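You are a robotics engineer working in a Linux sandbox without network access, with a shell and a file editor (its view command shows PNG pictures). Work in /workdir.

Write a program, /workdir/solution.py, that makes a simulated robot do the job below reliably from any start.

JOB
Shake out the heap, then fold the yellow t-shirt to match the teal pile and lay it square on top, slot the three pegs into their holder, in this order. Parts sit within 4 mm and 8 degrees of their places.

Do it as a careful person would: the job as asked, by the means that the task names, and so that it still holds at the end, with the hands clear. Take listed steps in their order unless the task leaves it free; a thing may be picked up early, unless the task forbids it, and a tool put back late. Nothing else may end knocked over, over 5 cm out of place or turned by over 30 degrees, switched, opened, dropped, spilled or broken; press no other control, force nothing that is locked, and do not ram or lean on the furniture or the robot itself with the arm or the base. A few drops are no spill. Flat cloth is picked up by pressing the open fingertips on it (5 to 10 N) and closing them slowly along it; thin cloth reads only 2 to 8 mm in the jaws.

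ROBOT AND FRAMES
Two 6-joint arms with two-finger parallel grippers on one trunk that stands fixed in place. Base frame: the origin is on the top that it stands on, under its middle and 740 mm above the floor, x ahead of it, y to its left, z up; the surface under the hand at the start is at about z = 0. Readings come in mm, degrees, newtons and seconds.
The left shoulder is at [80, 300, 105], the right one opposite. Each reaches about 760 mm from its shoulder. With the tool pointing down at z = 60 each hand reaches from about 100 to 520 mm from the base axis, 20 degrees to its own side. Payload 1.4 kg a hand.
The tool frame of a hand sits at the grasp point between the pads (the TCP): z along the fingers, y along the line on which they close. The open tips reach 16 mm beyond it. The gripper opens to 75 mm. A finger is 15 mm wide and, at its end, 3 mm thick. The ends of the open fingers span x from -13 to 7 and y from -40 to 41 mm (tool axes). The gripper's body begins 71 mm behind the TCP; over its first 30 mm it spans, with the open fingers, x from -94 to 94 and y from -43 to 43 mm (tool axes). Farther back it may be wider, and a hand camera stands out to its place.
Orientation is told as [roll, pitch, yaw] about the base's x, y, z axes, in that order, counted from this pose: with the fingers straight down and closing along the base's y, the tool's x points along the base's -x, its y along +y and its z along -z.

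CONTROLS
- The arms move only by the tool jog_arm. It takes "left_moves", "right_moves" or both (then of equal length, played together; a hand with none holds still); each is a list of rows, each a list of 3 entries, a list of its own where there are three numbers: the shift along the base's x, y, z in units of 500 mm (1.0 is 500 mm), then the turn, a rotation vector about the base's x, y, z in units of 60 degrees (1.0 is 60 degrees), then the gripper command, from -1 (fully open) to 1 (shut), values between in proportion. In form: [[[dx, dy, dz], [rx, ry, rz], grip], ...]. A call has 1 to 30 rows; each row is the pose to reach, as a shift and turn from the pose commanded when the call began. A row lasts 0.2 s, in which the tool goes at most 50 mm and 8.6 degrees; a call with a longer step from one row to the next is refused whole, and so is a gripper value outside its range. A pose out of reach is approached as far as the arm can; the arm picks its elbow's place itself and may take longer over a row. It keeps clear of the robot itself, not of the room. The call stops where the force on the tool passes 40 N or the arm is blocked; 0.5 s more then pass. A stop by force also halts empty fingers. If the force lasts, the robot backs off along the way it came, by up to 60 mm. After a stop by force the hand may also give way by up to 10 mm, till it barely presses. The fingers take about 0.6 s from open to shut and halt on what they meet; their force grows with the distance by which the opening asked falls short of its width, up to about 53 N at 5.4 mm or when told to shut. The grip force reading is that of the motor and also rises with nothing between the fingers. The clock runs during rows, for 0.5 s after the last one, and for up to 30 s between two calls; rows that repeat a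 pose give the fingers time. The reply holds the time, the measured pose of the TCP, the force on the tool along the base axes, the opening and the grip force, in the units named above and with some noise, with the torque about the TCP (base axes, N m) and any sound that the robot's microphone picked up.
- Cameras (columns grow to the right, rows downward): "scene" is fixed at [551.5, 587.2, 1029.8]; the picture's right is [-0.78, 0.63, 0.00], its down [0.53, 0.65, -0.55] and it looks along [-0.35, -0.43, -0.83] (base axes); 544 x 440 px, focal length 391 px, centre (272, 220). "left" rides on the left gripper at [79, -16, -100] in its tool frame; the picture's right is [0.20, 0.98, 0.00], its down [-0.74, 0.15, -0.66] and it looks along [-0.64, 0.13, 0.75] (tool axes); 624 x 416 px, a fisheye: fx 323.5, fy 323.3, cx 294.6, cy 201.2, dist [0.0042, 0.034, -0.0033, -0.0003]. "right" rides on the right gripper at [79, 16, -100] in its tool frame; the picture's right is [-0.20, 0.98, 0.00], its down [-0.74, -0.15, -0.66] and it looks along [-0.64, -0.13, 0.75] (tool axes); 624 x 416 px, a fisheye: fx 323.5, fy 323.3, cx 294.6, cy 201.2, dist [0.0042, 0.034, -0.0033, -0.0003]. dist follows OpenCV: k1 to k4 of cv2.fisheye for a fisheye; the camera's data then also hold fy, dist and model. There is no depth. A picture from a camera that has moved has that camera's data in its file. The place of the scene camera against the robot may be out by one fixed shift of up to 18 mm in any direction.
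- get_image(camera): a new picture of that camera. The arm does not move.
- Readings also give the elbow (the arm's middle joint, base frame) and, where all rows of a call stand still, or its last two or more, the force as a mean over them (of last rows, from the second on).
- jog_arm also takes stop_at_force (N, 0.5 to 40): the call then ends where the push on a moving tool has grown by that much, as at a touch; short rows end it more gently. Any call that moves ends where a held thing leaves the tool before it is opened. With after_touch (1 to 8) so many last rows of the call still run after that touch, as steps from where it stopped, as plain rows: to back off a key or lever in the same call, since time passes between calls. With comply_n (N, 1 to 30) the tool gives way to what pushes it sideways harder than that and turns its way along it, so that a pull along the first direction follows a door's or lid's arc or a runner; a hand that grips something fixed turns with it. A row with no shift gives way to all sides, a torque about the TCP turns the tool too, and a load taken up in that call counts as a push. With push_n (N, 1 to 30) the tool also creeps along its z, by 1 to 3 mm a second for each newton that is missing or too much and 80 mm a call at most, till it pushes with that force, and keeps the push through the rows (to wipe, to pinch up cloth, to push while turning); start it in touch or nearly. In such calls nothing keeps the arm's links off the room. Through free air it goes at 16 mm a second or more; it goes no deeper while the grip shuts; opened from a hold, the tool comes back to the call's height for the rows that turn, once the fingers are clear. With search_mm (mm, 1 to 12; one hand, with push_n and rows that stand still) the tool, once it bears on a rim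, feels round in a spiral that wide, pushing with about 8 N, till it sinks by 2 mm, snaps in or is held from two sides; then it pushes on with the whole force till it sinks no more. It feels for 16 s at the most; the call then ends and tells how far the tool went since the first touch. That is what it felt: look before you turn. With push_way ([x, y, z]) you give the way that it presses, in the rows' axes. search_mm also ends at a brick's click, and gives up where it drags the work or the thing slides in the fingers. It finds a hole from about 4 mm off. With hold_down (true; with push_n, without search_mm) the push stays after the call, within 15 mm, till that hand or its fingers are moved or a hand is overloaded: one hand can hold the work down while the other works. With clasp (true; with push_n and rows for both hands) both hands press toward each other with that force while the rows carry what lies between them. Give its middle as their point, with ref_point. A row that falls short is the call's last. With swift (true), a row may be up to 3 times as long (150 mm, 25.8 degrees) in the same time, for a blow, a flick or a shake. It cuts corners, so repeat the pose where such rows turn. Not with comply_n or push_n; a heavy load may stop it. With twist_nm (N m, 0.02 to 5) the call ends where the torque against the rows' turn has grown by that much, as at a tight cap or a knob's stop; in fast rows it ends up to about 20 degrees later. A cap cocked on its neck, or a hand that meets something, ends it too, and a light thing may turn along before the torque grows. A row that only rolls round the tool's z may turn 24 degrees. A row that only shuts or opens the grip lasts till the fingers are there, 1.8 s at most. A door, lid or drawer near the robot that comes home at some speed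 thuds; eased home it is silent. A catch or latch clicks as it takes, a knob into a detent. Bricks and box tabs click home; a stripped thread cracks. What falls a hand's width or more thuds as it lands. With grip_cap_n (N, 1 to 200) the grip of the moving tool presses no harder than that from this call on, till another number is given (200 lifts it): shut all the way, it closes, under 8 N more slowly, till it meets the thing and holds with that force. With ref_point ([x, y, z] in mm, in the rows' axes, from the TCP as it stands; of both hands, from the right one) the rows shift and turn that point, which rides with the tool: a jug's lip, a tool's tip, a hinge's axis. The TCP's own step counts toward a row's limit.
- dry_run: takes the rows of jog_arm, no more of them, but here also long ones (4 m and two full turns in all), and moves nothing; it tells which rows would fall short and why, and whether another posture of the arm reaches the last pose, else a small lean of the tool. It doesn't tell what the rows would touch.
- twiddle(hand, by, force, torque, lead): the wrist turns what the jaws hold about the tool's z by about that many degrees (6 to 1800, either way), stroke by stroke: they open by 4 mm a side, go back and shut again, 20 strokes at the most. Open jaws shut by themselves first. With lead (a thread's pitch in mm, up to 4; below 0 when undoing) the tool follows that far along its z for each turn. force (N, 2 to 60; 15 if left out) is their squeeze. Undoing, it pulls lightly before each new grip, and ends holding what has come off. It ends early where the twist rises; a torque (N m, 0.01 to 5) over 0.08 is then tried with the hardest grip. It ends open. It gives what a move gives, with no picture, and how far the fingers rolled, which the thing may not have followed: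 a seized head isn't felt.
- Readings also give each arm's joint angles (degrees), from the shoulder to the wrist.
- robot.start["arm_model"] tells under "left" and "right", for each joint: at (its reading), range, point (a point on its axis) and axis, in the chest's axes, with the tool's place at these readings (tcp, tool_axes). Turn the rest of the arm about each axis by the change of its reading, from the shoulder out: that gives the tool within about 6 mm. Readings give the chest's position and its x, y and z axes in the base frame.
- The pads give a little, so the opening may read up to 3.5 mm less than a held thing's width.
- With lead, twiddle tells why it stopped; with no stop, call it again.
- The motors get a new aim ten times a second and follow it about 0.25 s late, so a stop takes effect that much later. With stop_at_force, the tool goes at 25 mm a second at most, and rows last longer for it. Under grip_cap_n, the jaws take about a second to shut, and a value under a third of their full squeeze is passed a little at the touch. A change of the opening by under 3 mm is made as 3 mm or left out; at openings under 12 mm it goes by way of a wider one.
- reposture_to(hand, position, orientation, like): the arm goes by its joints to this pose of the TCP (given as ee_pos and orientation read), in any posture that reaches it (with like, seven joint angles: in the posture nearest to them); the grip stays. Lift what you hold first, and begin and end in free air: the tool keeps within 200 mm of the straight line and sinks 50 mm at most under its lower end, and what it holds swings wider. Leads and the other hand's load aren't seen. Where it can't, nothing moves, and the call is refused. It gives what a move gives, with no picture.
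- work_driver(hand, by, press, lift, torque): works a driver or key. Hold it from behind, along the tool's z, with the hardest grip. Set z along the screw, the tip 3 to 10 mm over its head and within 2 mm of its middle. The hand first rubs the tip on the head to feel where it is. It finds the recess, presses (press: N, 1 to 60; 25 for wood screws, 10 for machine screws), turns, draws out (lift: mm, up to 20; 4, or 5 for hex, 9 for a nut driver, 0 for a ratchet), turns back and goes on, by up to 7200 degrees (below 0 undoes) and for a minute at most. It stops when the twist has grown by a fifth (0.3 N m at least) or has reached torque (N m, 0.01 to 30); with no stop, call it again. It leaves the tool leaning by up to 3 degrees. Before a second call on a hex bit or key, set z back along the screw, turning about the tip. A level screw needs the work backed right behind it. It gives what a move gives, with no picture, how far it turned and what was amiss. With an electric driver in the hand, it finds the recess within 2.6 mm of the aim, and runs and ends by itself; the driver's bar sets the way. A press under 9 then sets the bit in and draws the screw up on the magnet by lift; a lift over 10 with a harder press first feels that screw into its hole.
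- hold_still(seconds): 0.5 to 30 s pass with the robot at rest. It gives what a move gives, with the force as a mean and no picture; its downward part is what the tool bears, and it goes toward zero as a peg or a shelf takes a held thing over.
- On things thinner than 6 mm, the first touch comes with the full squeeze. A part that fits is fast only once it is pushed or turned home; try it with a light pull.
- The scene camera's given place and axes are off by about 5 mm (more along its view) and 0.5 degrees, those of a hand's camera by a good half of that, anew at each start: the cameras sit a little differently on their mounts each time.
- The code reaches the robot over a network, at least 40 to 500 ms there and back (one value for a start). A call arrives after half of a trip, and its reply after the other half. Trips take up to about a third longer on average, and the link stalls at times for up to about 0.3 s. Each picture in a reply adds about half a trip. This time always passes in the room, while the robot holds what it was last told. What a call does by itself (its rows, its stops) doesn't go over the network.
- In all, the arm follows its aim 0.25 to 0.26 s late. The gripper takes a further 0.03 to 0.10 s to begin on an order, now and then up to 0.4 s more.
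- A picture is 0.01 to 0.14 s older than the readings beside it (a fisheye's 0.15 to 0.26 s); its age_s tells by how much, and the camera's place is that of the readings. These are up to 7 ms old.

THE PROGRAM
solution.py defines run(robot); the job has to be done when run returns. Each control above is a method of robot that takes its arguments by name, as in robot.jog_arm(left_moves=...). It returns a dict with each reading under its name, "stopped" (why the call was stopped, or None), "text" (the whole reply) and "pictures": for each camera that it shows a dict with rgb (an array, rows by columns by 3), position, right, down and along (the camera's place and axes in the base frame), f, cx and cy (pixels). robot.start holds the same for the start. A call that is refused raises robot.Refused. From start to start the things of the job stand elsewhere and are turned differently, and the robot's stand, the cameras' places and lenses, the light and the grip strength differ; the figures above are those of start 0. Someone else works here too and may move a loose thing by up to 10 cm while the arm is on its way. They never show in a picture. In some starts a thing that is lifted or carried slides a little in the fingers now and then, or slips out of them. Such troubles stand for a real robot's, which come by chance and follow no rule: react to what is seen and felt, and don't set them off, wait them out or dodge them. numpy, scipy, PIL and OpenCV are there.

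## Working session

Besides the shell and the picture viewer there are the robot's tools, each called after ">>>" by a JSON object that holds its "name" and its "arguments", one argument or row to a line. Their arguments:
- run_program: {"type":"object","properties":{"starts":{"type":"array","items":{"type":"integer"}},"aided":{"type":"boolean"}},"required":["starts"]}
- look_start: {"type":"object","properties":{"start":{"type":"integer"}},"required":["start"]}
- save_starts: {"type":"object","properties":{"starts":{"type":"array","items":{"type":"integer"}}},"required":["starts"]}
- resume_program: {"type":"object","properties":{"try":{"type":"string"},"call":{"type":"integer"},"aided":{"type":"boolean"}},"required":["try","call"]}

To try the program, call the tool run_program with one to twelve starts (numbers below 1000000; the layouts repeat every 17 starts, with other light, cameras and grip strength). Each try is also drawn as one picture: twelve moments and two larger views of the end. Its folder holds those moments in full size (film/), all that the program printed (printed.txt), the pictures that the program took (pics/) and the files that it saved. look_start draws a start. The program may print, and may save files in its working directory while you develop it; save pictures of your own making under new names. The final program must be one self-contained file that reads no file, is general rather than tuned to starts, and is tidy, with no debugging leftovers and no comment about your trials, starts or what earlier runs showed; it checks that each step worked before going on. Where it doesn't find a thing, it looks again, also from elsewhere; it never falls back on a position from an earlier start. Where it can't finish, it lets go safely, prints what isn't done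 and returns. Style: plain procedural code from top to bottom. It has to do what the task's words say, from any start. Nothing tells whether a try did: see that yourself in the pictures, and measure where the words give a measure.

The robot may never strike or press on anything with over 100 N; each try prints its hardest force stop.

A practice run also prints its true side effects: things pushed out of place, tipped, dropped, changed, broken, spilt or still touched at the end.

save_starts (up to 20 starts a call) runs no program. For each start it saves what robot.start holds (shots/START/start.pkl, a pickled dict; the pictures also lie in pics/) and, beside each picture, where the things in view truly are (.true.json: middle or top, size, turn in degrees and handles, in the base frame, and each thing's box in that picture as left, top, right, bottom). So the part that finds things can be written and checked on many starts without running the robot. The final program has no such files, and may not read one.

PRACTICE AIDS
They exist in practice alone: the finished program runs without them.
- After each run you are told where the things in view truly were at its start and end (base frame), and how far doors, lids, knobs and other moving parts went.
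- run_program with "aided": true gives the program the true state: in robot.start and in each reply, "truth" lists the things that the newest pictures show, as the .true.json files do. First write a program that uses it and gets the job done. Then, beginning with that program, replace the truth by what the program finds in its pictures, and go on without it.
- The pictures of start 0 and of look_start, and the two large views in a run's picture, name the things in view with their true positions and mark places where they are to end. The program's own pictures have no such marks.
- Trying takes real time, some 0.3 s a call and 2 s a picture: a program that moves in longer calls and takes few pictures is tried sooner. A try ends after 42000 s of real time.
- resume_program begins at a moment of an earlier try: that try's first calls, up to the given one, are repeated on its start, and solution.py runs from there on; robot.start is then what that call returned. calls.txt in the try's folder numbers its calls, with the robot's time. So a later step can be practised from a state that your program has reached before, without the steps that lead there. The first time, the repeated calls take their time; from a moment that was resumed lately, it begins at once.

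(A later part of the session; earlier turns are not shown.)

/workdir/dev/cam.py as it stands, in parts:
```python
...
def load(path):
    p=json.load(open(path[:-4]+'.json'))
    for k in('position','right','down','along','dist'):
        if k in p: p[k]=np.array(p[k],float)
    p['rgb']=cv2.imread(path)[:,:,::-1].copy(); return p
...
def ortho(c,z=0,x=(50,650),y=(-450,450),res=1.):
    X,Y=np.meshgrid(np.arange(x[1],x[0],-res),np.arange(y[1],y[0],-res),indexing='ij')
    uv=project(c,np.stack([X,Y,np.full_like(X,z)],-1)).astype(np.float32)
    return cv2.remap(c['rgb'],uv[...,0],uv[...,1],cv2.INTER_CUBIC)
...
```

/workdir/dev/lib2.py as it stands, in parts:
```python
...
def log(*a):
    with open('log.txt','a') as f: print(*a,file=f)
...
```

>>> {"name": "run_program", "arguments": {
  "starts": [2,3,5,6,7,9,1,4,8,13,15,16],
  "aided": true
}}

```text
start 2: the program ran to its end; ended at 102 s after 96 calls; force stops 0; side effects: none; picture: runs/004_start2/film.png
truly, at the start (base frame, mm): yellow t-shirt middle [357.0, 186.0, 33.0], its own corners (two of the hem, then the upper outer ends) [[292.0, 183.0, 2.0], [347.0, 181.0, 1.0], [385.0, 88.0, 1.0], [300.0, 264.0, 6.0]], the middle of its top edge [439.0, 180.0, 2.0], 20% lying open; peg holder middle [494.0, -391.0, 8.0], turned 91.0 degrees; red peg middle [490.0, -585.0, 17.0], turned 87.0 degrees; red peg middle [493.0, -538.0, 17.0], turned 87.0 degrees; red peg middle [495.0, -491.0, 17.0], turned 87.0 degrees; folded teal t-shirt middle [284.0, -519.0, 39.0], turned 90.0 degrees; folded teal t-shirt middle [285.0, -522.0, 18.0], turned 88.0 degrees; laundry board middle [287.0, -522.0, 4.0], turned 89.0 degrees; checked napkin middle [223.0, -722.0, 25.0], its own corners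 [[254.0, -725.0, 1.0], [195.0, -649.0, 5.0], [148.0, -725.0, 39.0], [313.0, -754.0, 2.0]], 20% lying open; clothes peg board middle [493.0, -538.0, 4.0], turned 87.0 degrees
truly, at the end (base frame, mm): yellow t-shirt middle [457.0, 4.0, 13.0], its own corners (two of the hem, then the upper outer ends) [[427.0, 56.0, 17.0], [436.0, -44.0, 10.0], [418.0, -1.0, 34.0], [387.0, 49.0, 26.0]], the middle of its top edge [309.0, -17.0, 2.0], 33% lying open; peg holder middle [494.0, -391.0, 8.0], turned 91.0 degrees; red peg middle [490.0, -585.0, 17.0], turned 87.0 degrees; red peg middle [493.0, -538.0, 17.0], turned 87.0 degrees; red peg middle [495.0, -491.0, 17.0], turned 87.0 degrees; folded teal t-shirt middle [284.0, -519.0, 39.0], turned 90.0 degrees; folded teal t-shirt middle [285.0, -522.0, 18.0], turned 88.0 degrees; laundry board middle [287.0, -522.0, 4.0], turned 89.0 degrees; clothes peg board middle [493.0, -538.0, 4.0], turned 87.0 degrees; checked napkin middle [223.0, -722.0, 25.0], its own corners [[254.0, -725.0, 1.0], [195.0, -649.0, 5.0], [148.0, -725.0, 39.0], [313.0, -754.0, 2.0]], 20% lying open

start 3: the program ran to its end; ended at 68 s after 80 calls; force stops 0; side effects: none; picture: runs/004_start3/film.png
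truly, at the start (base frame, mm): yellow t-shirt middle [357.0, 186.0, 33.0], its own corners (two of the hem, then the upper outer ends) [[292.0, 183.0, 2.0], [347.0, 181.0, 1.0], [385.0, 88.0, 1.0], [300.0, 264.0, 6.0]], the middle of its top edge [439.0, 180.0, 2.0], 20% lying open; peg holder middle [493.0, -392.0, 8.0], turned 84.0 degrees; red peg middle [497.0, -587.0, 17.0], turned 90.0 degrees; red peg middle [497.0, -540.0, 17.0], turned 90.0 degrees; red peg middle [497.0, -493.0, 17.0], turned 90.0 degrees; folded teal t-shirt middle [282.0, -498.0, 39.0], turned 91.0 degrees; folded teal t-shirt middle [284.0, -501.0, 18.0], turned 89.0 degrees; laundry board middle [285.0, -501.0, 4.0], turned 90.0 degrees; checked napkin middle [223.0, -722.0, 25.0], its own corners [[254.0, -725.0, 1.0], [195.0, -649.0, 5.0], [148.0, -725.0, 39.0], [313.0, -754.0, 2.0]], 20% lying open; clothes peg board middle [497.0, -540.0, 4.0], turned 90.0 degrees; goods board middle [282.0, 325.0, -236.0], turned 90.0 degrees; seeder beak board middle [257.0, -625.0, -232.0], turned 90.0 degrees; cup board middle [337.0, 130.0, -225.0], turned 90.0 degrees; seeder cover board middle [257.0, -365.0, -230.0], turned 90.0 degrees
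truly, at the end (base frame, mm): yellow t-shirt middle [422.0, 198.0, 21.0], its own corners (two of the hem, then the upper outer ends) [[393.0, 243.0, 2.0], [389.0, 199.0, 2.0], [394.0, 106.0, 1.0], [269.0, 225.0, 9.0]], the middle of its top edge [498.0, 213.0, 46.0], 23% lying open; peg holder middle [493.0, -392.0, 8.0], turned 84.0 degrees; red peg middle [497.0, -587.0, 17.0], turned 90.0 degrees; red peg middle [497.0, -540.0, 17.0], turned 90.0 degrees; red peg middle [497.0, -493.0, 17.0], turned 90.0 degrees; folded teal t-shirt middle [282.0, -498.0, 39.0], turned 91.0 degrees; folded teal t-shirt middle [284.0, -501.0, 18.0], turned 89.0 degrees; laundry board middle [285.0, -501.0, 4.0], turned 90.0 degrees; clothes peg board middle [497.0, -540.0, 4.0], turned 90.0 degrees; checked napkin middle [223.0, -722.0, 25.0], its own corners [[254.0, -725.0, 1.0], [195.0, -649.0, 5.0], [148.0, -725.0, 39.0], [313.0, -754.0, 2.0]], 20% lying open; seeder cover board middle [257.0, -365.0, -230.0], turned 90.0 degrees

start 5: the program ran to its end; ended at 99 s after 96 calls; force stops 0; side effects: tee is still touched; picture: runs/004_start5/film.png
truly, at the start (base frame, mm): yellow t-shirt middle [357.0, 186.0, 33.0], its own corners (two of the hem, then the upper outer ends) [[292.0, 183.0, 2.0], [347.0, 181.0, 1.0], [385.0, 88.0, 1.0], [300.0, 264.0, 6.0]], the middle of its top edge [439.0, 180.0, 2.0], 20% lying open; peg holder middle [497.0, -395.0, 8.0], turned 90.0 degrees; red peg middle [505.0, -593.0, 17.0], turned 95.0 degrees; red peg middle [500.0, -546.0, 17.0], turned 95.0 degrees; red peg middle [496.0, -500.0, 17.0], turned 95.0 degrees; folded teal t-shirt middle [282.0, -486.0, 39.0], turned 89.0 degrees; folded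 teal t-shirt middle [284.0, -488.0, 18.0], turned 87.0 degrees; laundry board middle [285.0, -489.0, 4.0], turned 88.0 degrees; checked napkin middle [223.0, -722.0, 25.0], its own corners [[254.0, -725.0, 1.0], [195.0, -649.0, 5.0], [148.0, -725.0, 39.0], [313.0, -754.0, 2.0]], 20% lying open; clothes peg board middle [500.0, -546.0, 4.0], turned 95.0 degrees
truly, at the end (base frame, mm): yellow t-shirt middle [201.0, -33.0, 15.0], its own corners (two of the hem, then the upper outer ends) [[314.0, 76.0, 6.0], [332.0, 30.0, 8.0], [267.0, -58.0, 1.0], [111.0, -44.0, 43.0]], the middle of its top edge [100.0, -127.0, 2.0], 38% lying open; peg holder middle [497.0, -395.0, 8.0], turned 90.0 degrees; red peg middle [505.0, -593.0, 17.0], turned 95.0 degrees; red peg middle [500.0, -546.0, 17.0], turned 95.0 degrees; red peg middle [496.0, -500.0, 17.0], turned 95.0 degrees; folded teal t-shirt middle [282.0, -486.0, 39.0], turned 89.0 degrees; folded teal t-shirt middle [284.0, -488.0, 18.0], turned 87.0 degrees; laundry board middle [285.0, -489.0, 4.0], turned 88.0 degrees; checked napkin middle [223.0, -722.0, 25.0], its own corners [[254.0, -725.0, 1.0], [195.0, -649.0, 5.0], [148.0, -725.0, 39.0], [313.0, -754.0, 2.0]], 20% lying open; clothes peg board middle [500.0, -546.0, 4.0], turned 95.0 degrees

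start 6: the program ran to its end; ended at 95 s after 96 calls; force stops 0; side effects: none; picture: runs/004_start6/film.png
truly, at the start (base frame, mm): yellow t-shirt middle [357.0, 186.0, 33.0], its own corners (two of the hem, then the upper outer ends) [[292.0, 183.0, 2.0], [347.0, 181.0, 1.0], [385.0, 88.0, 1.0], [300.0, 264.0, 6.0]], the middle of its top edge [439.0, 180.0, 2.0], 20% lying open; peg holder middle [497.0, -395.0, 8.0], turned 90.0 degrees; red peg middle [497.0, -587.0, 17.0], turned 90.0 degrees; red peg middle [497.0, -540.0, 17.0], turned 90.0 degrees; red peg middle [497.0, -493.0, 17.0], turned 90.0 degrees; folded teal t-shirt middle [287.0, -481.0, 39.0], turned 87.0 degrees; folded teal t-shirt middle [288.0, -481.0, 18.0], turned 85.0 degrees; laundry board middle [289.0, -484.0, 4.0], turned 86.0 degrees; checked napkin middle [223.0, -722.0, 25.0], its own corners [[254.0, -725.0, 1.0], [195.0, -649.0, 5.0], [148.0, -725.0, 39.0], [313.0, -754.0, 2.0]], 20% lying open; clothes peg board middle [497.0, -540.0, 4.0], turned 90.0 degrees
truly, at the end (base frame, mm): yellow t-shirt middle [443.0, -24.0, 14.0], its own corners (two of the hem, then the upper outer ends) [[260.0, 52.0, 4.0], [368.0, -158.0, 12.0], [515.0, -217.0, 9.0], [542.0, 156.0, 4.0]], the middle of its top edge [413.0, -6.0, 2.0], 40% lying open; peg holder middle [497.0, -395.0, 8.0], turned 90.0 degrees; red peg middle [497.0, -587.0, 17.0], turned 90.0 degrees; red peg middle [497.0, -540.0, 17.0], turned 90.0 degrees; red peg middle [497.0, -493.0, 17.0], turned 90.0 degrees; folded teal t-shirt middle [287.0, -481.0, 39.0], turned 87.0 degrees; folded teal t-shirt middle [288.0, -481.0, 18.0], turned 85.0 degrees; laundry board middle [289.0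, -484.0, 4.0], turned 86.0 degrees; checked napkin middle [223.0, -722.0, 25.0], its own corners [[254.0, -725.0, 1.0], [195.0, -649.0, 5.0], [148.0, -725.0, 39.0], [313.0, -754.0, 2.0]], 20% lying open; clothes peg board middle [497.0, -540.0, 4.0], turned 90.0 degrees

start 7: the program ran to its end; ended at 80 s after 96 calls; force stops 0; side effects: none; picture: runs/004_start7/film.png
truly, at the start (base frame, mm): yellow t-shirt middle [357.0, 186.0, 33.0], its own corners (two of the hem, then the upper outer ends) [[292.0, 183.0, 2.0], [347.0, 181.0, 1.0], [385.0, 88.0, 1.0], [300.0, 264.0, 6.0]], the middle of its top edge [439.0, 180.0, 2.0], 20% lying open; peg holder middle [508.0, -397.0, 8.0], turned 94.0 degrees; red peg middle [499.0, -595.0, 17.0], turned 94.0 degrees; red peg middle [496.0, -548.0, 17.0], turned 94.0 degrees; red peg middle [493.0, -501.0, 17.0], turned 94.0 degrees; folded teal t-shirt middle [281.0, -501.0, 39.0], turned 88.0 degrees; folded teal t-shirt middle [282.0, -502.0, 18.0], turned 86.0 degrees; laundry board middle [283.0, -504.0, 4.0], turned 87.0 degrees; checked napkin middle [223.0, -722.0, 25.0], its own corners [[254.0, -725.0, 1.0], [195.0, -649.0, 5.0], [148.0, -725.0, 39.0], [313.0, -754.0, 2.0]], 20% lying open; clothes peg board middle [496.0, -548.0, 4.0], turned 94.0 degrees
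truly, at the end (base frame, mm): yellow t-shirt middle [469.0, -78.0, 19.0], its own corners (two of the hem, then the upper outer ends) [[575.0, -138.0, 25.0], [487.0, 22.0, 11.0], [468.0, -37.0, 12.0], [371.0, -88.0, 27.0]], the middle of its top edge [570.0, -171.0, 2.0], 28% lying open; peg holder middle [508.0, -397.0, 8.0], turned 94.0 degrees; red peg middle [499.0, -595.0, 17.0], turned 94.0 degrees; red peg middle [496.0, -548.0, 17.0], turned 94.0 degrees; red peg middle [493.0, -501.0, 17.0], turned 94.0 degrees; folded teal t-shirt middle [281.0, -501.0, 39.0], turned 88.0 degrees; folded teal t-shirt middle [282.0, -502.0, 18.0], turned 86.0 degrees; laundry board middle [283.0, -504.0, 4.0], turned 87.0 degrees; clothes peg board middle [496.0, -548.0, 4.0], turned 94.0 degrees; checked napkin middle [223.0, -722.0, 25.0], its own corners [[254.0, -725.0, 1.0], [195.0, -649.0, 5.0], [148.0, -725.0, 39.0], [313.0, -754.0, 2.0]], 20% lying open

start 9: the program ran to its end; ended at 73 s after 80 calls; force stops 0; side effects: none; picture: runs/004_start9/film.png
truly, at the start (base frame, mm): yellow t-shirt middle [357.0, 186.0, 33.0], its own corners (two of the hem, then the upper outer ends) [[292.0, 183.0, 2.0], [347.0, 181.0, 1.0], [385.0, 88.0, 1.0], [300.0, 264.0, 6.0]], the middle of its top edge [439.0, 180.0, 2.0], 20% lying open; peg holder middle [497.0, -395.0, 8.0], turned 90.0 degrees; red peg middle [497.0, -587.0, 17.0], turned 90.0 degrees; red peg middle [497.0, -540.0, 17.0], turned 90.0 degrees; red peg middle [497.0, -493.0, 17.0], turned 90.0 degrees; folded teal t-shirt middle [278.0, -443.0, 39.0], turned 88.0 degrees; folded teal t-shirt middle [279.0, -444.0, 18.0], turned 86.0 degrees; laundry board middle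 [280.0, -446.0, 4.0], turned 87.0 degrees; checked napkin middle [223.0, -722.0, 25.0], its own corners [[254.0, -725.0, 1.0], [195.0, -649.0, 5.0], [148.0, -725.0, 39.0], [313.0, -754.0, 2.0]], 20% lying open; clothes peg board middle [497.0, -540.0, 4.0], turned 90.0 degrees
truly, at the end (base frame, mm): yellow t-shirt middle [463.0, -9.0, 10.0], its own corners (two of the hem, then the upper outer ends) [[478.0, 142.0, 1.0], [528.0, -137.0, 6.0], [434.0, -185.0, 22.0], [359.0, 159.0, 30.0]], the middle of its top edge [318.0, -41.0, 2.0], 50% lying open; peg holder middle [497.0, -395.0, 8.0], turned 90.0 degrees; red peg middle [497.0, -587.0, 17.0], turned 90.0 degrees; red peg middle [497.0, -540.0, 17.0], turned 90.0 degrees; red peg middle [497.0, -493.0, 17.0], turned 90.0 degrees; folded teal t-shirt middle [278.0, -443.0, 39.0], turned 88.0 degrees; folded teal t-shirt middle [279.0, -444.0, 18.0], turned 86.0 degrees; laundry board middle [280.0, -446.0, 4.0], turned 87.0 degrees; clothes peg board middle [497.0, -540.0, 4.0], turned 90.0 degrees; checked napkin middle [223.0, -722.0, 25.0], its own corners [[254.0, -725.0, 1.0], [195.0, -649.0, 5.0], [148.0, -725.0, 39.0], [313.0, -754.0, 2.0]], 20% lying open

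start 1: the program ran to its end; ended at 84 s after 80 calls; force stops 0; side effects: none; picture: runs/004_start1/film.png
truly, at the start (base frame, mm): yellow t-shirt middle [347.0, 174.0, 33.0], its own corners (two of the hem, then the upper outer ends) [[412.0, 177.0, 2.0], [357.0, 179.0, 1.0], [319.0, 272.0, 1.0], [404.0, 96.0, 6.0]], the middle of its top edge [265.0, 180.0, 2.0], 20% lying open; peg holder middle [500.0, -392.0, 8.0], turned 86.0 degrees; red peg middle [501.0, -587.0, 17.0], turned 93.0 degrees; red peg middle [498.0, -540.0, 17.0], turned 93.0 degrees; red peg middle [496.0, -493.0, 17.0], turned 93.0 degrees; folded teal t-shirt middle [275.0, -494.0, 39.0], turned 96.0 degrees; folded teal t-shirt middle [274.0, -501.0, 18.0], turned 93.0 degrees; laundry board middle [278.0, -497.0, 4.0], turned 95.0 degrees; checked napkin middle [223.0, -722.0, 25.0], its own corners [[254.0, -725.0, 1.0], [195.0, -649.0, 5.0], [148.0, -725.0, 39.0], [313.0, -754.0, 2.0]], 20% lying open; clothes peg board middle [498.0, -540.0, 4.0], turned 93.0 degrees
truly, at the end (base frame, mm): yellow t-shirt middle [307.0, 6.0, 10.0], its own corners (two of the hem, then the upper outer ends) [[242.0, -139.0, 2.0], [257.0, 144.0, 2.0], [348.0, 162.0, 1.0], [377.0, -166.0, 7.0]], the middle of its top edge [438.0, 10.0, 2.0], 63% lying open; peg holder middle [500.0, -392.0, 8.0], turned 86.0 degrees; red peg middle [501.0, -587.0, 17.0], turned 93.0 degrees; red peg middle [498.0, -540.0, 17.0], turned 93.0 degrees; red peg middle [496.0, -493.0, 17.0], turned 93.0 degrees; folded teal t-shirt middle [275.0, -494.0, 39.0], turned 96.0 degrees; folded teal t-shirt middle [274.0, -501.0, 18.0], turned 93.0 degrees; laundry board middle [278.0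, -497.0, 4.0], turned 95.0 degrees; checked napkin middle [223.0, -722.0, 25.0], its own corners [[254.0, -725.0, 1.0], [195.0, -649.0, 5.0], [148.0, -725.0, 39.0], [313.0, -754.0, 2.0]], 20% lying open; clothes peg board middle [498.0, -540.0, 4.0], turned 93.0 degrees

start 4: the program ran to its end; ended at 77 s after 96 calls; force stops 0; side effects: none; picture: runs/004_start4/film.png
truly, at the start (base frame, mm): yellow t-shirt middle [347.0, 174.0, 33.0], its own corners (two of the hem, then the upper outer ends) [[412.0, 177.0, 2.0], [357.0, 179.0, 1.0], [319.0, 272.0, 1.0], [404.0, 96.0, 6.0]], the middle of its top edge [265.0, 180.0, 2.0], 20% lying open; peg holder middle [497.0, -395.0, 8.0], turned 90.0 degrees; red peg middle [499.0, -588.0, 17.0], turned 90.0 degrees; red peg middle [499.0, -541.0, 17.0], turned 90.0 degrees; red peg middle [499.0, -494.0, 17.0], turned 90.0 degrees; folded teal t-shirt middle [277.0, -469.0, 39.0], turned 95.0 degrees; folded teal t-shirt middle [276.0, -475.0, 18.0], turned 93.0 degrees; laundry board middle [280.0, -471.0, 4.0], turned 94.0 degrees; checked napkin middle [223.0, -722.0, 25.0], its own corners [[254.0, -725.0, 1.0], [195.0, -649.0, 5.0], [148.0, -725.0, 39.0], [313.0, -754.0, 2.0]], 20% lying open; clothes peg board middle [499.0, -541.0, 4.0], turned 90.0 degrees
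truly, at the end (base frame, mm): yellow t-shirt middle [407.0, 224.0, 22.0], its own corners (two of the hem, then the upper outer ends) [[473.0, 215.0, 2.0], [417.0, 165.0, 10.0], [226.0, 209.0, 5.0], [511.0, 131.0, 6.0]], the middle of its top edge [397.0, 253.0, 25.0], 28% lying open; peg holder middle [497.0, -395.0, 8.0], turned 90.0 degrees; red peg middle [499.0, -588.0, 17.0], turned 90.0 degrees; red peg middle [499.0, -541.0, 17.0], turned 90.0 degrees; red peg middle [499.0, -494.0, 17.0], turned 90.0 degrees; folded teal t-shirt middle [277.0, -469.0, 39.0], turned 95.0 degrees; folded teal t-shirt middle [276.0, -475.0, 18.0], turned 93.0 degrees; laundry board middle [280.0, -471.0, 4.0], turned 94.0 degrees; clothes peg board middle [499.0, -541.0, 4.0], turned 90.0 degrees; checked napkin middle [223.0, -722.0, 25.0], its own corners [[254.0, -725.0, 1.0], [195.0, -649.0, 5.0], [148.0, -725.0, 39.0], [313.0, -754.0, 2.0]], 20% lying open

start 8: the program ran to its end; ended at 65 s after 80 calls; force stops 0; side effects: none; picture: runs/004_start8/film.png
truly, at the start (base frame, mm): yellow t-shirt middle [347.0, 174.0, 33.0], its own corners (two of the hem, then the upper outer ends) [[412.0, 177.0, 2.0], [357.0, 179.0, 1.0], [319.0, 272.0, 1.0], [404.0, 96.0, 6.0]], the middle of its top edge [265.0, 180.0, 2.0], 20% lying open; peg holder middle [497.0, -396.0, 8.0], turned 86.0 degrees; red peg middle [497.0, -587.0, 17.0], turned 90.0 degrees; red peg middle [497.0, -540.0, 17.0], turned 90.0 degrees; red peg middle [497.0, -493.0, 17.0], turned 90.0 degrees; folded teal t-shirt middle [284.0, -476.0, 39.0], turned 95.0 degrees; folded teal t-shirt middle [283.0, -482.0, 18.0], turned 92.0 degrees; laundry board middle [287.0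, -479.0, 4.0], turned 93.0 degrees; checked napkin middle [223.0, -722.0, 25.0], its own corners [[254.0, -725.0, 1.0], [195.0, -649.0, 5.0], [148.0, -725.0, 39.0], [313.0, -754.0, 2.0]], 20% lying open; clothes peg board middle [497.0, -540.0, 4.0], turned 90.0 degrees
truly, at the end (base frame, mm): yellow t-shirt middle [341.0, 22.0, 9.0], its own corners (two of the hem, then the upper outer ends) [[185.0, -112.0, 10.0], [198.0, 140.0, 2.0], [434.0, 175.0, 11.0], [466.0, -179.0, 4.0]], the middle of its top edge [517.0, 55.0, 3.0], 63% lying open; peg holder middle [497.0, -396.0, 8.0], turned 86.0 degrees; red peg middle [497.0, -587.0, 17.0], turned 90.0 degrees; red peg middle [497.0, -540.0, 17.0], turned 90.0 degrees; red peg middle [497.0, -493.0, 17.0], turned 90.0 degrees; folded teal t-shirt middle [284.0, -476.0, 39.0], turned 95.0 degrees; folded teal t-shirt middle [283.0, -482.0, 18.0], turned 92.0 degrees; laundry board middle [287.0, -479.0, 4.0], turned 93.0 degrees

start 13: the program ran to its end; ended at 75 s after 80 calls; force stops 0; side effects: none; picture: runs/004_start13/film.png
truly, at the start (base frame, mm): yellow t-shirt middle [347.0, 174.0, 33.0], its own corners (two of the hem, then the upper outer ends) [[412.0, 177.0, 2.0], [357.0, 179.0, 1.0], [319.0, 272.0, 1.0], [404.0, 96.0, 6.0]], the middle of its top edge [265.0, 180.0, 2.0], 20% lying open; peg holder middle [505.0, -397.0, 8.0], turned 88.0 degrees; red peg middle [489.0, -597.0, 17.0], turned 89.0 degrees; red peg middle [489.0, -550.0, 17.0], turned 89.0 degrees; red peg middle [490.0, -503.0, 17.0], turned 89.0 degrees; folded teal t-shirt middle [279.0, -495.0, 39.0], turned 89.0 degrees; folded teal t-shirt middle [280.0, -497.0, 18.0], turned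 87.0 degrees; laundry board middle [281.0, -498.0, 4.0], turned 88.0 degrees; checked napkin middle [223.0, -722.0, 25.0], its own corners [[254.0, -725.0, 1.0], [195.0, -649.0, 5.0], [148.0, -725.0, 39.0], [313.0, -754.0, 2.0]], 20% lying open; clothes peg board middle [489.0, -550.0, 4.0], turned 89.0 degrees
truly, at the end (base frame, mm): yellow t-shirt middle [307.0, -21.0, 10.0], its own corners (two of the hem, then the upper outer ends) [[256.0, -141.0, 2.0], [231.0, 137.0, 1.0], [386.0, 163.0, 1.0], [357.0, -177.0, 7.0]], the middle of its top edge [463.0, -57.0, 2.0], 60% lying open; peg holder middle [505.0, -397.0, 8.0], turned 88.0 degrees; red peg middle [489.0, -597.0, 17.0], turned 89.0 degrees; red peg middle [489.0, -550.0, 17.0], turned 89.0 degrees; red peg middle [490.0, -503.0, 17.0], turned 89.0 degrees; folded teal t-shirt middle [279.0, -495.0, 39.0], turned 89.0 degrees; folded teal t-shirt middle [280.0, -497.0, 18.0], turned 87.0 degrees; laundry board middle [281.0, -498.0, 4.0], turned 88.0 degrees; clothes peg board middle [489.0, -550.0, 4.0], turned 89.0 degrees; checked napkin middle [223.0, -722.0, 25.0], its own corners [[254.0, -725.0, 1.0], [195.0, -649.0, 5.0], [148.0, -725.0, 39.0], [313.0, -754.0, 2.0]], 20% lying open

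start 15: the program ran to its end; ended at 85 s after 96 calls; force stops 0; side effects: none; picture: runs/004_start15/film.png
truly, at the start (base frame, mm): yellow t-shirt middle [347.0, 174.0, 33.0], its own corners (two of the hem, then the upper outer ends) [[412.0, 177.0, 2.0], [357.0, 179.0, 1.0], [319.0, 272.0, 1.0], [404.0, 96.0, 6.0]], the middle of its top edge [265.0, 180.0, 2.0], 20% lying open; peg holder middle [497.0, -395.0, 8.0], turned 90.0 degrees; red peg middle [497.0, -587.0, 17.0], turned 90.0 degrees; red peg middle [497.0, -540.0, 17.0], turned 90.0 degrees; red peg middle [497.0, -493.0, 17.0], turned 90.0 degrees; folded teal t-shirt middle [290.0, -496.0, 39.0], turned 89.0 degrees; folded teal t-shirt middle [291.0, -498.0, 18.0], turned 87.0 degrees; laundry board middle [292.0, -499.0, 4.0], turned 88.0 degrees; checked napkin middle [223.0, -722.0, 25.0], its own corners [[254.0, -725.0, 1.0], [195.0, -649.0, 5.0], [148.0, -725.0, 39.0], [313.0, -754.0, 2.0]], 20% lying open; clothes peg board middle [497.0, -540.0, 4.0], turned 90.0 degrees
truly, at the end (base frame, mm): yellow t-shirt middle [276.0, -6.0, 11.0], its own corners (two of the hem, then the upper outer ends) [[159.0, -62.0, 4.0], [186.0, 73.0, 24.0], [318.0, 137.0, 1.0], [342.0, -132.0, 5.0]], the middle of its top edge [458.0, -18.0, 2.0], 53% lying open; peg holder middle [497.0, -395.0, 8.0], turned 90.0 degrees; red peg middle [497.0, -587.0, 17.0], turned 90.0 degrees; red peg middle [497.0, -540.0, 17.0], turned 90.0 degrees; red peg middle [497.0, -493.0, 17.0], turned 90.0 degrees; folded teal t-shirt middle [290.0, -496.0, 39.0], turned 89.0 degrees; folded teal t-shirt middle [291.0, -498.0, 18.0], turned 87.0 degrees; laundry board middle [292.0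, -499.0, 4.0], turned 88.0 degrees; checked napkin middle [223.0, -722.0, 25.0], its own corners [[254.0, -725.0, 1.0], [195.0, -649.0, 5.0], [148.0, -725.0, 39.0], [313.0, -754.0, 2.0]], 20% lying open; clothes peg board middle [497.0, -540.0, 4.0], turned 90.0 degrees

start 16: the program ran to its end; ended at 83 s after 96 calls; force stops 0; side effects: none; picture: runs/004_start16/film.png
truly, at the start (base frame, mm): yellow t-shirt middle [347.0, 174.0, 33.0], its own corners (two of the hem, then the upper outer ends) [[412.0, 177.0, 2.0], [357.0, 179.0, 1.0], [319.0, 272.0, 1.0], [404.0, 96.0, 6.0]], the middle of its top edge [265.0, 180.0, 2.0], 20% lying open; peg holder middle [497.0, -395.0, 8.0], turned 90.0 degrees; red peg middle [507.0, -586.0, 17.0], turned 89.0 degrees; red peg middle [508.0, -539.0, 17.0], turned 89.0 degrees; red peg middle [508.0, -492.0, 17.0], turned 89.0 degrees; folded teal t-shirt middle [274.0, -451.0, 39.0], turned 97.0 degrees; folded teal t-shirt middle [274.0, -458.0, 18.0], turned 95.0 degrees; laundry board middle [278.0, -453.0, 4.0], turned 96.0 degrees; checked napkin middle [223.0, -722.0, 25.0], its own corners [[254.0, -725.0, 1.0], [195.0, -649.0, 5.0], [148.0, -725.0, 39.0], [313.0, -754.0, 2.0]], 20% lying open; clothes peg board middle [508.0, -539.0, 4.0], turned 89.0 degrees
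truly, at the end (base frame, mm): yellow t-shirt middle [298.0, 21.0, 12.0], its own corners (two of the hem, then the upper outer ends) [[245.0, -57.0, 32.0], [272.0, 58.0, 17.0], [332.0, 133.0, 1.0], [357.0, -19.0, 33.0]], the middle of its top edge [470.0, 44.0, 2.0], 41% lying open; peg holder middle [497.0, -395.0, 8.0], turned 90.0 degrees; red peg middle [507.0, -586.0, 17.0], turned 89.0 degrees; red peg middle [508.0, -539.0, 17.0], turned 89.0 degrees; red peg middle [508.0, -492.0, 17.0], turned 89.0 degrees; folded teal t-shirt middle [274.0, -451.0, 39.0], turned 97.0 degrees; folded teal t-shirt middle [274.0, -458.0, 18.0], turned 95.0 degrees; laundry board middle [278.0, -453.0, 4.0], turned 96.0 degrees; checked napkin middle [223.0, -722.0, 25.0], its own corners [[254.0, -725.0, 1.0], [195.0, -649.0, 5.0], [148.0, -725.0, 39.0], [313.0, -754.0, 2.0]], 20% lying open; clothes peg board middle [508.0, -539.0, 4.0], turned 89.0 degrees
```

```bash
cd /workdir; for d in runs/004*; do echo $d $(stat -c %y $d/printed.txt | cut -c12-19) $(grep -E " wall " $d/log.txt | tail -1| cut -c1-60); done
```

```text
runs/004_start1 00:09:38 #77 park t 82.4 wall 1330
runs/004_start13 00:09:40 #77 park t 73.5 wall 1185
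runs/004_start15 00:09:40 #93 park t 84.1 wall 2026
runs/004_start16 00:10:31 #93 park t 82.6 wall 2004
runs/004_start2 00:09:39 #93 park t 100.1 wall 2177
runs/004_start3 00:10:27 #77 park t 67.4 wall 1087
runs/004_start4 00:10:28 #93 park t 76.3 wall 1215
runs/004_start5 00:09:39 #93 park t 97.9 wall 2382
runs/004_start6 00:10:28 #93 park t 93.3 wall 1797
runs/004_start7 00:10:25 #93 park t 79.3 wall 2039
runs/004_start8 00:09:38 #77 park t 64.4 wall 1582 ['left hand out of reach, approac
runs/004_start9 00:10:30 #77 park t 72.2 wall 1494
```

```bash
cd /workdir/dev; cat > sheet.py <<'EOF'
import sys,glob,pickle,re
from cam import *
# sheet.py run starts tags [res]
run=sys.argv[1]; starts=sys.argv[2].split(','); tags=sys.argv[3].split(','); res=float(sys.argv[4]) if len(sys.argv)>4 else 2.2
yr=(-330,330) if len(sys.argv)<6 else eval(sys.argv[5])
rows=[]
for s in starts:
    L=pickle.load(open(f'/workdir/runs/{run}_start{s}/log.pkl','rb')); row=[]
    for tg in tags:
        name,k=(tg.split(':')+['0'])[:2]
        E=[e for e in L if e[0]==name and e[1]=='scene']
        if len(E)>int(k)>=-len(E):
            im=ortho(E[int(k)][3],5,(60,620),yr,res)
        else: im=np.zeros_like(ortho(L[0][3],5,(60,620),yr,res))
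        cv2.putText(im,f'{s} {tg}',(3,14),0,.5,(255,255,255),1,cv2.LINE_AA); row.append(im)
    rows.append(np.vstack(row))
per=6
out=[np.hstack(rows[i:i+per]+[np.zeros_like(rows[0])]*(max(0,i+per-len(rows)) if len(rows)>per else 0)) for i in range(0,len(rows),per)]
cv2.imwrite('/tmp/a.png',np.vstack(out)[:,:,::-1])
EOF
python3 sheet.py 004 2,3,5,6,7,9,1,4,8,13,15,16 it1,it2,side:-1 2.4; cd ..; grep -v TRUTH runs/004_start2/log.txt | cut -c1-125 | head -64
```

```text
{'pinch': 'push', 'deep': 26, 'it1': 'P', 'hem': 'x', 'fold': 'one', 'b': 92, 'sl': 30, 'more': 10}
#1 heap over t 2.0 wall 5  
    left [286.5 277.7  88.5] [0.1, 0.1, 25.4] F [1.8, 1.1, 1.9] w 36.0 0.1
    right [383.8  84.7  88.5] [6.9, -14.6, 24.9] F [-2.6, -2.3, -1.8] w 36.0 0.1
#2 down t 3.4 wall 21  
    left [287.2 277.9   4.8] [-0.2, 0.0, 25.8] F [2.7, -0.4, 7.4] w 35.9 0.2
    right [378.6  79.    7. ] [3.2, -7.4, 25.7] F [-3.0, -3.9, 5.6] w 35.9 0.1
#5 close t 6.2 wall 134  
    left [292.8 262.1   2.4] [0.3, 0.2, 25.5] F [-1.3, 2.6, 7.0] w 2.3 6.5
    right [372.1  91.7   6.9] [2.5, -7.5, 25.9] F [-3.3, -6.2, 6.5] w 1.9 7.1
#8 lift t 9.7 wall 245  
    left [402.8 128.  327.2] [-21.7, -34.8, 8.3] F [-2.2, 1.6, -3.3] w 2.3 6.9
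    right [ 395.8 -123.9  322.5] [20.9, -34.2, -6.9] F [4.1, 2.8, 3.8] w 1.9 7.3
#9 spread t 10.8 wall 266  
    left [400.8 149.7 330.1] [-18.7, -36.2, 5.5] F [2.3, -1.3, 1.5] w 2.3 6.7
    right [ 401.3 -149.3  330.7] [19.1, -36.5, -6.2] F [3.3, 1.6, 4.9] w 1.9 7.8
span 299.01157329590427 tension 1.4458243070632695
#10 spread t 11.9 wall 286  
    left [397.3 170.5 329.2] [-16.9, -36.4, 5.7] F [3.2, -0.9, 3.9] w 2.3 7.3
    right [ 400.1 -170.1  329.9] [16.8, -36.9, -5.7] F [3.5, 0.5, 4.0] w 1.9 7.0
span 340.57608153613825 tension 0.6986428274365388
#11 spread t 13.0 wall 309  
    left [400.  189.2 329.2] [-14.3, -37.6, 4.8] F [1.6, -1.4, 3.8] w 2.3 7.2
    right [ 400.4 -190.1  331.6] [14.6, -37.8, -4.9] F [-2.5, -0.8, -4.4] w 1.9 6.9
span 379.25452680020766 tension 0.32729847806084805
#12 spread t 14.1 wall 329  
    left [401.3 211.  331.4] [-12.2, -38.7, 4.4] F [3.1, -0.1, 4.2] w 2.3 6.7
    right [ 398.4 -210.3  330. ] [11.8, -38.1, -3.8] F [-1.5, -0.7, -3.5] w 1.9 7.2
span 421.30304756241185 tension -0.3282622529742256
#13 ease t 15.3 wall 350  
    left [401.2 205.  340.1] [-13.6, -40.2, 4.7] F [-3.4, 1.1, -5.4] w 2.3 7.5
    right [ 400.5 -203.2  340.1] [13.9, -40.2, -5.1] F [-2.9, 0.3, -4.8] w 1.9 7.4
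#14 shake t 17.2 wall 391  
    left [401.1 203.  343.1] [-13.8, -40.2, 4.6] F [-1.3, 1.5, -3.3] w 2.3 6.9
    right [ 403.2 -204.7  338.4] [14.3, -40.4, -5.2] F [0.0, -0.5, -1.1] w 1.9 6.1
#16 to lay t 19.2 wall 441  
    left [219.6 205.5 293.6] [-24.0, -34.7, 7.4] F [-0.6, 1.9, 2.5] w 2.3 7.3
    right [ 220.6 -204.   298. ] [23.9, -34.5, -7.3] F [-0.2, -0.2, 0.5] w 1.9 7.3
#17 lay t 22.1 wall 518  
    left [513.6 198.6  12. ] [-0.7, -1.6, 0.6] F [2.7, -1.0, 0.8] w 2.3 7.2
    right [ 513.9 -198.2   11.2] [0.6, -1.8, -0.5] F [-7.4, -0.6, -2.2] w 1.9 7.1
#18 open t 23.3 wall 552  
    left [513.9 198.8  10.9] [-0.6, -1.6, 0.6] F [-5.3, 1.8, -0.8] w 40.3 0.0
    right [ 514.9 -198.2   11.3] [0.6, -1.8, -0.5] F [-5.3, -1.0, -2.0] w 39.9 0.1
#19 park t 25.0 wall 587  
    left [235.5 403.4 188.6] [14.8, -3.6, -45.4] F [2.2, -0.2, 2.7] w 40.3 0.1
    right [ 231.3 -402.3  194.5] [-15.3, -3.8, 45.3] F [1.3, -0.2, 0.7] w 39.9 0.0
#23 hem over t 28.1 wall 601  
    left [321.5 151.2  49.3] [0.3, -0.1, -90.9] F [-0.1, 0.2, 2.1] w 32.3 0.0
    right [ 319.3 -124.6   41.6] [0.1, 0.4, 88.9] F [-0.1, 0.3, 1.4] w 31.9 0.1
#24 down t 29.2 wall 614  
    left [319.5 153.4   3. ] [0.1, 0.0, -90.9] F [0.7, 0.6, 2.5] w 32.3 0.2
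    right [ 314.7 -124.3    3.1] [0.4, 0.0, 89.3] F [0.4, 1.5, 5.7] w 31.9 0.1
#27 close t 32.1 wall 707  
    left [329.  156.2   1.3] [-1.4, 0.5, -90.6] F [-5.3, 1.0, 7.2] w 4.4 6.3
    right [ 324.5 -128.5    2.2] [1.4, 0.8, 89.0] F [-3.9, -0.7, 7.8] w 2.3 55.1
#30 lift t 36.1 wall 837  
    left [385.7 131.9 434. ] [55.2, -22.9, -102.9] F [0.3, 2.4, -2.0] w 2.4 55.3
    right [ 386.1 -130.1  435.1] [-55.6, -23.3, 103.0] F [1.4, 1.1, 3.9] w 2.2 55.1
span 261.9739141449896 tension -0.6636327488638273
#31 shake t 37.7 wall 881  
    left [387.7 130.2 437. ] [56.0, -22.7, -103.5] F [-0.6, 1.0, -3.0] w 2.4 55.2
    right [ 388.5 -131.1  434.5] [-56.1, -23.1, 103.6] F [-0.9, -1.4, -4.6] w 2.2 54.8
#33 to lay t 40.1 wall 944  
```

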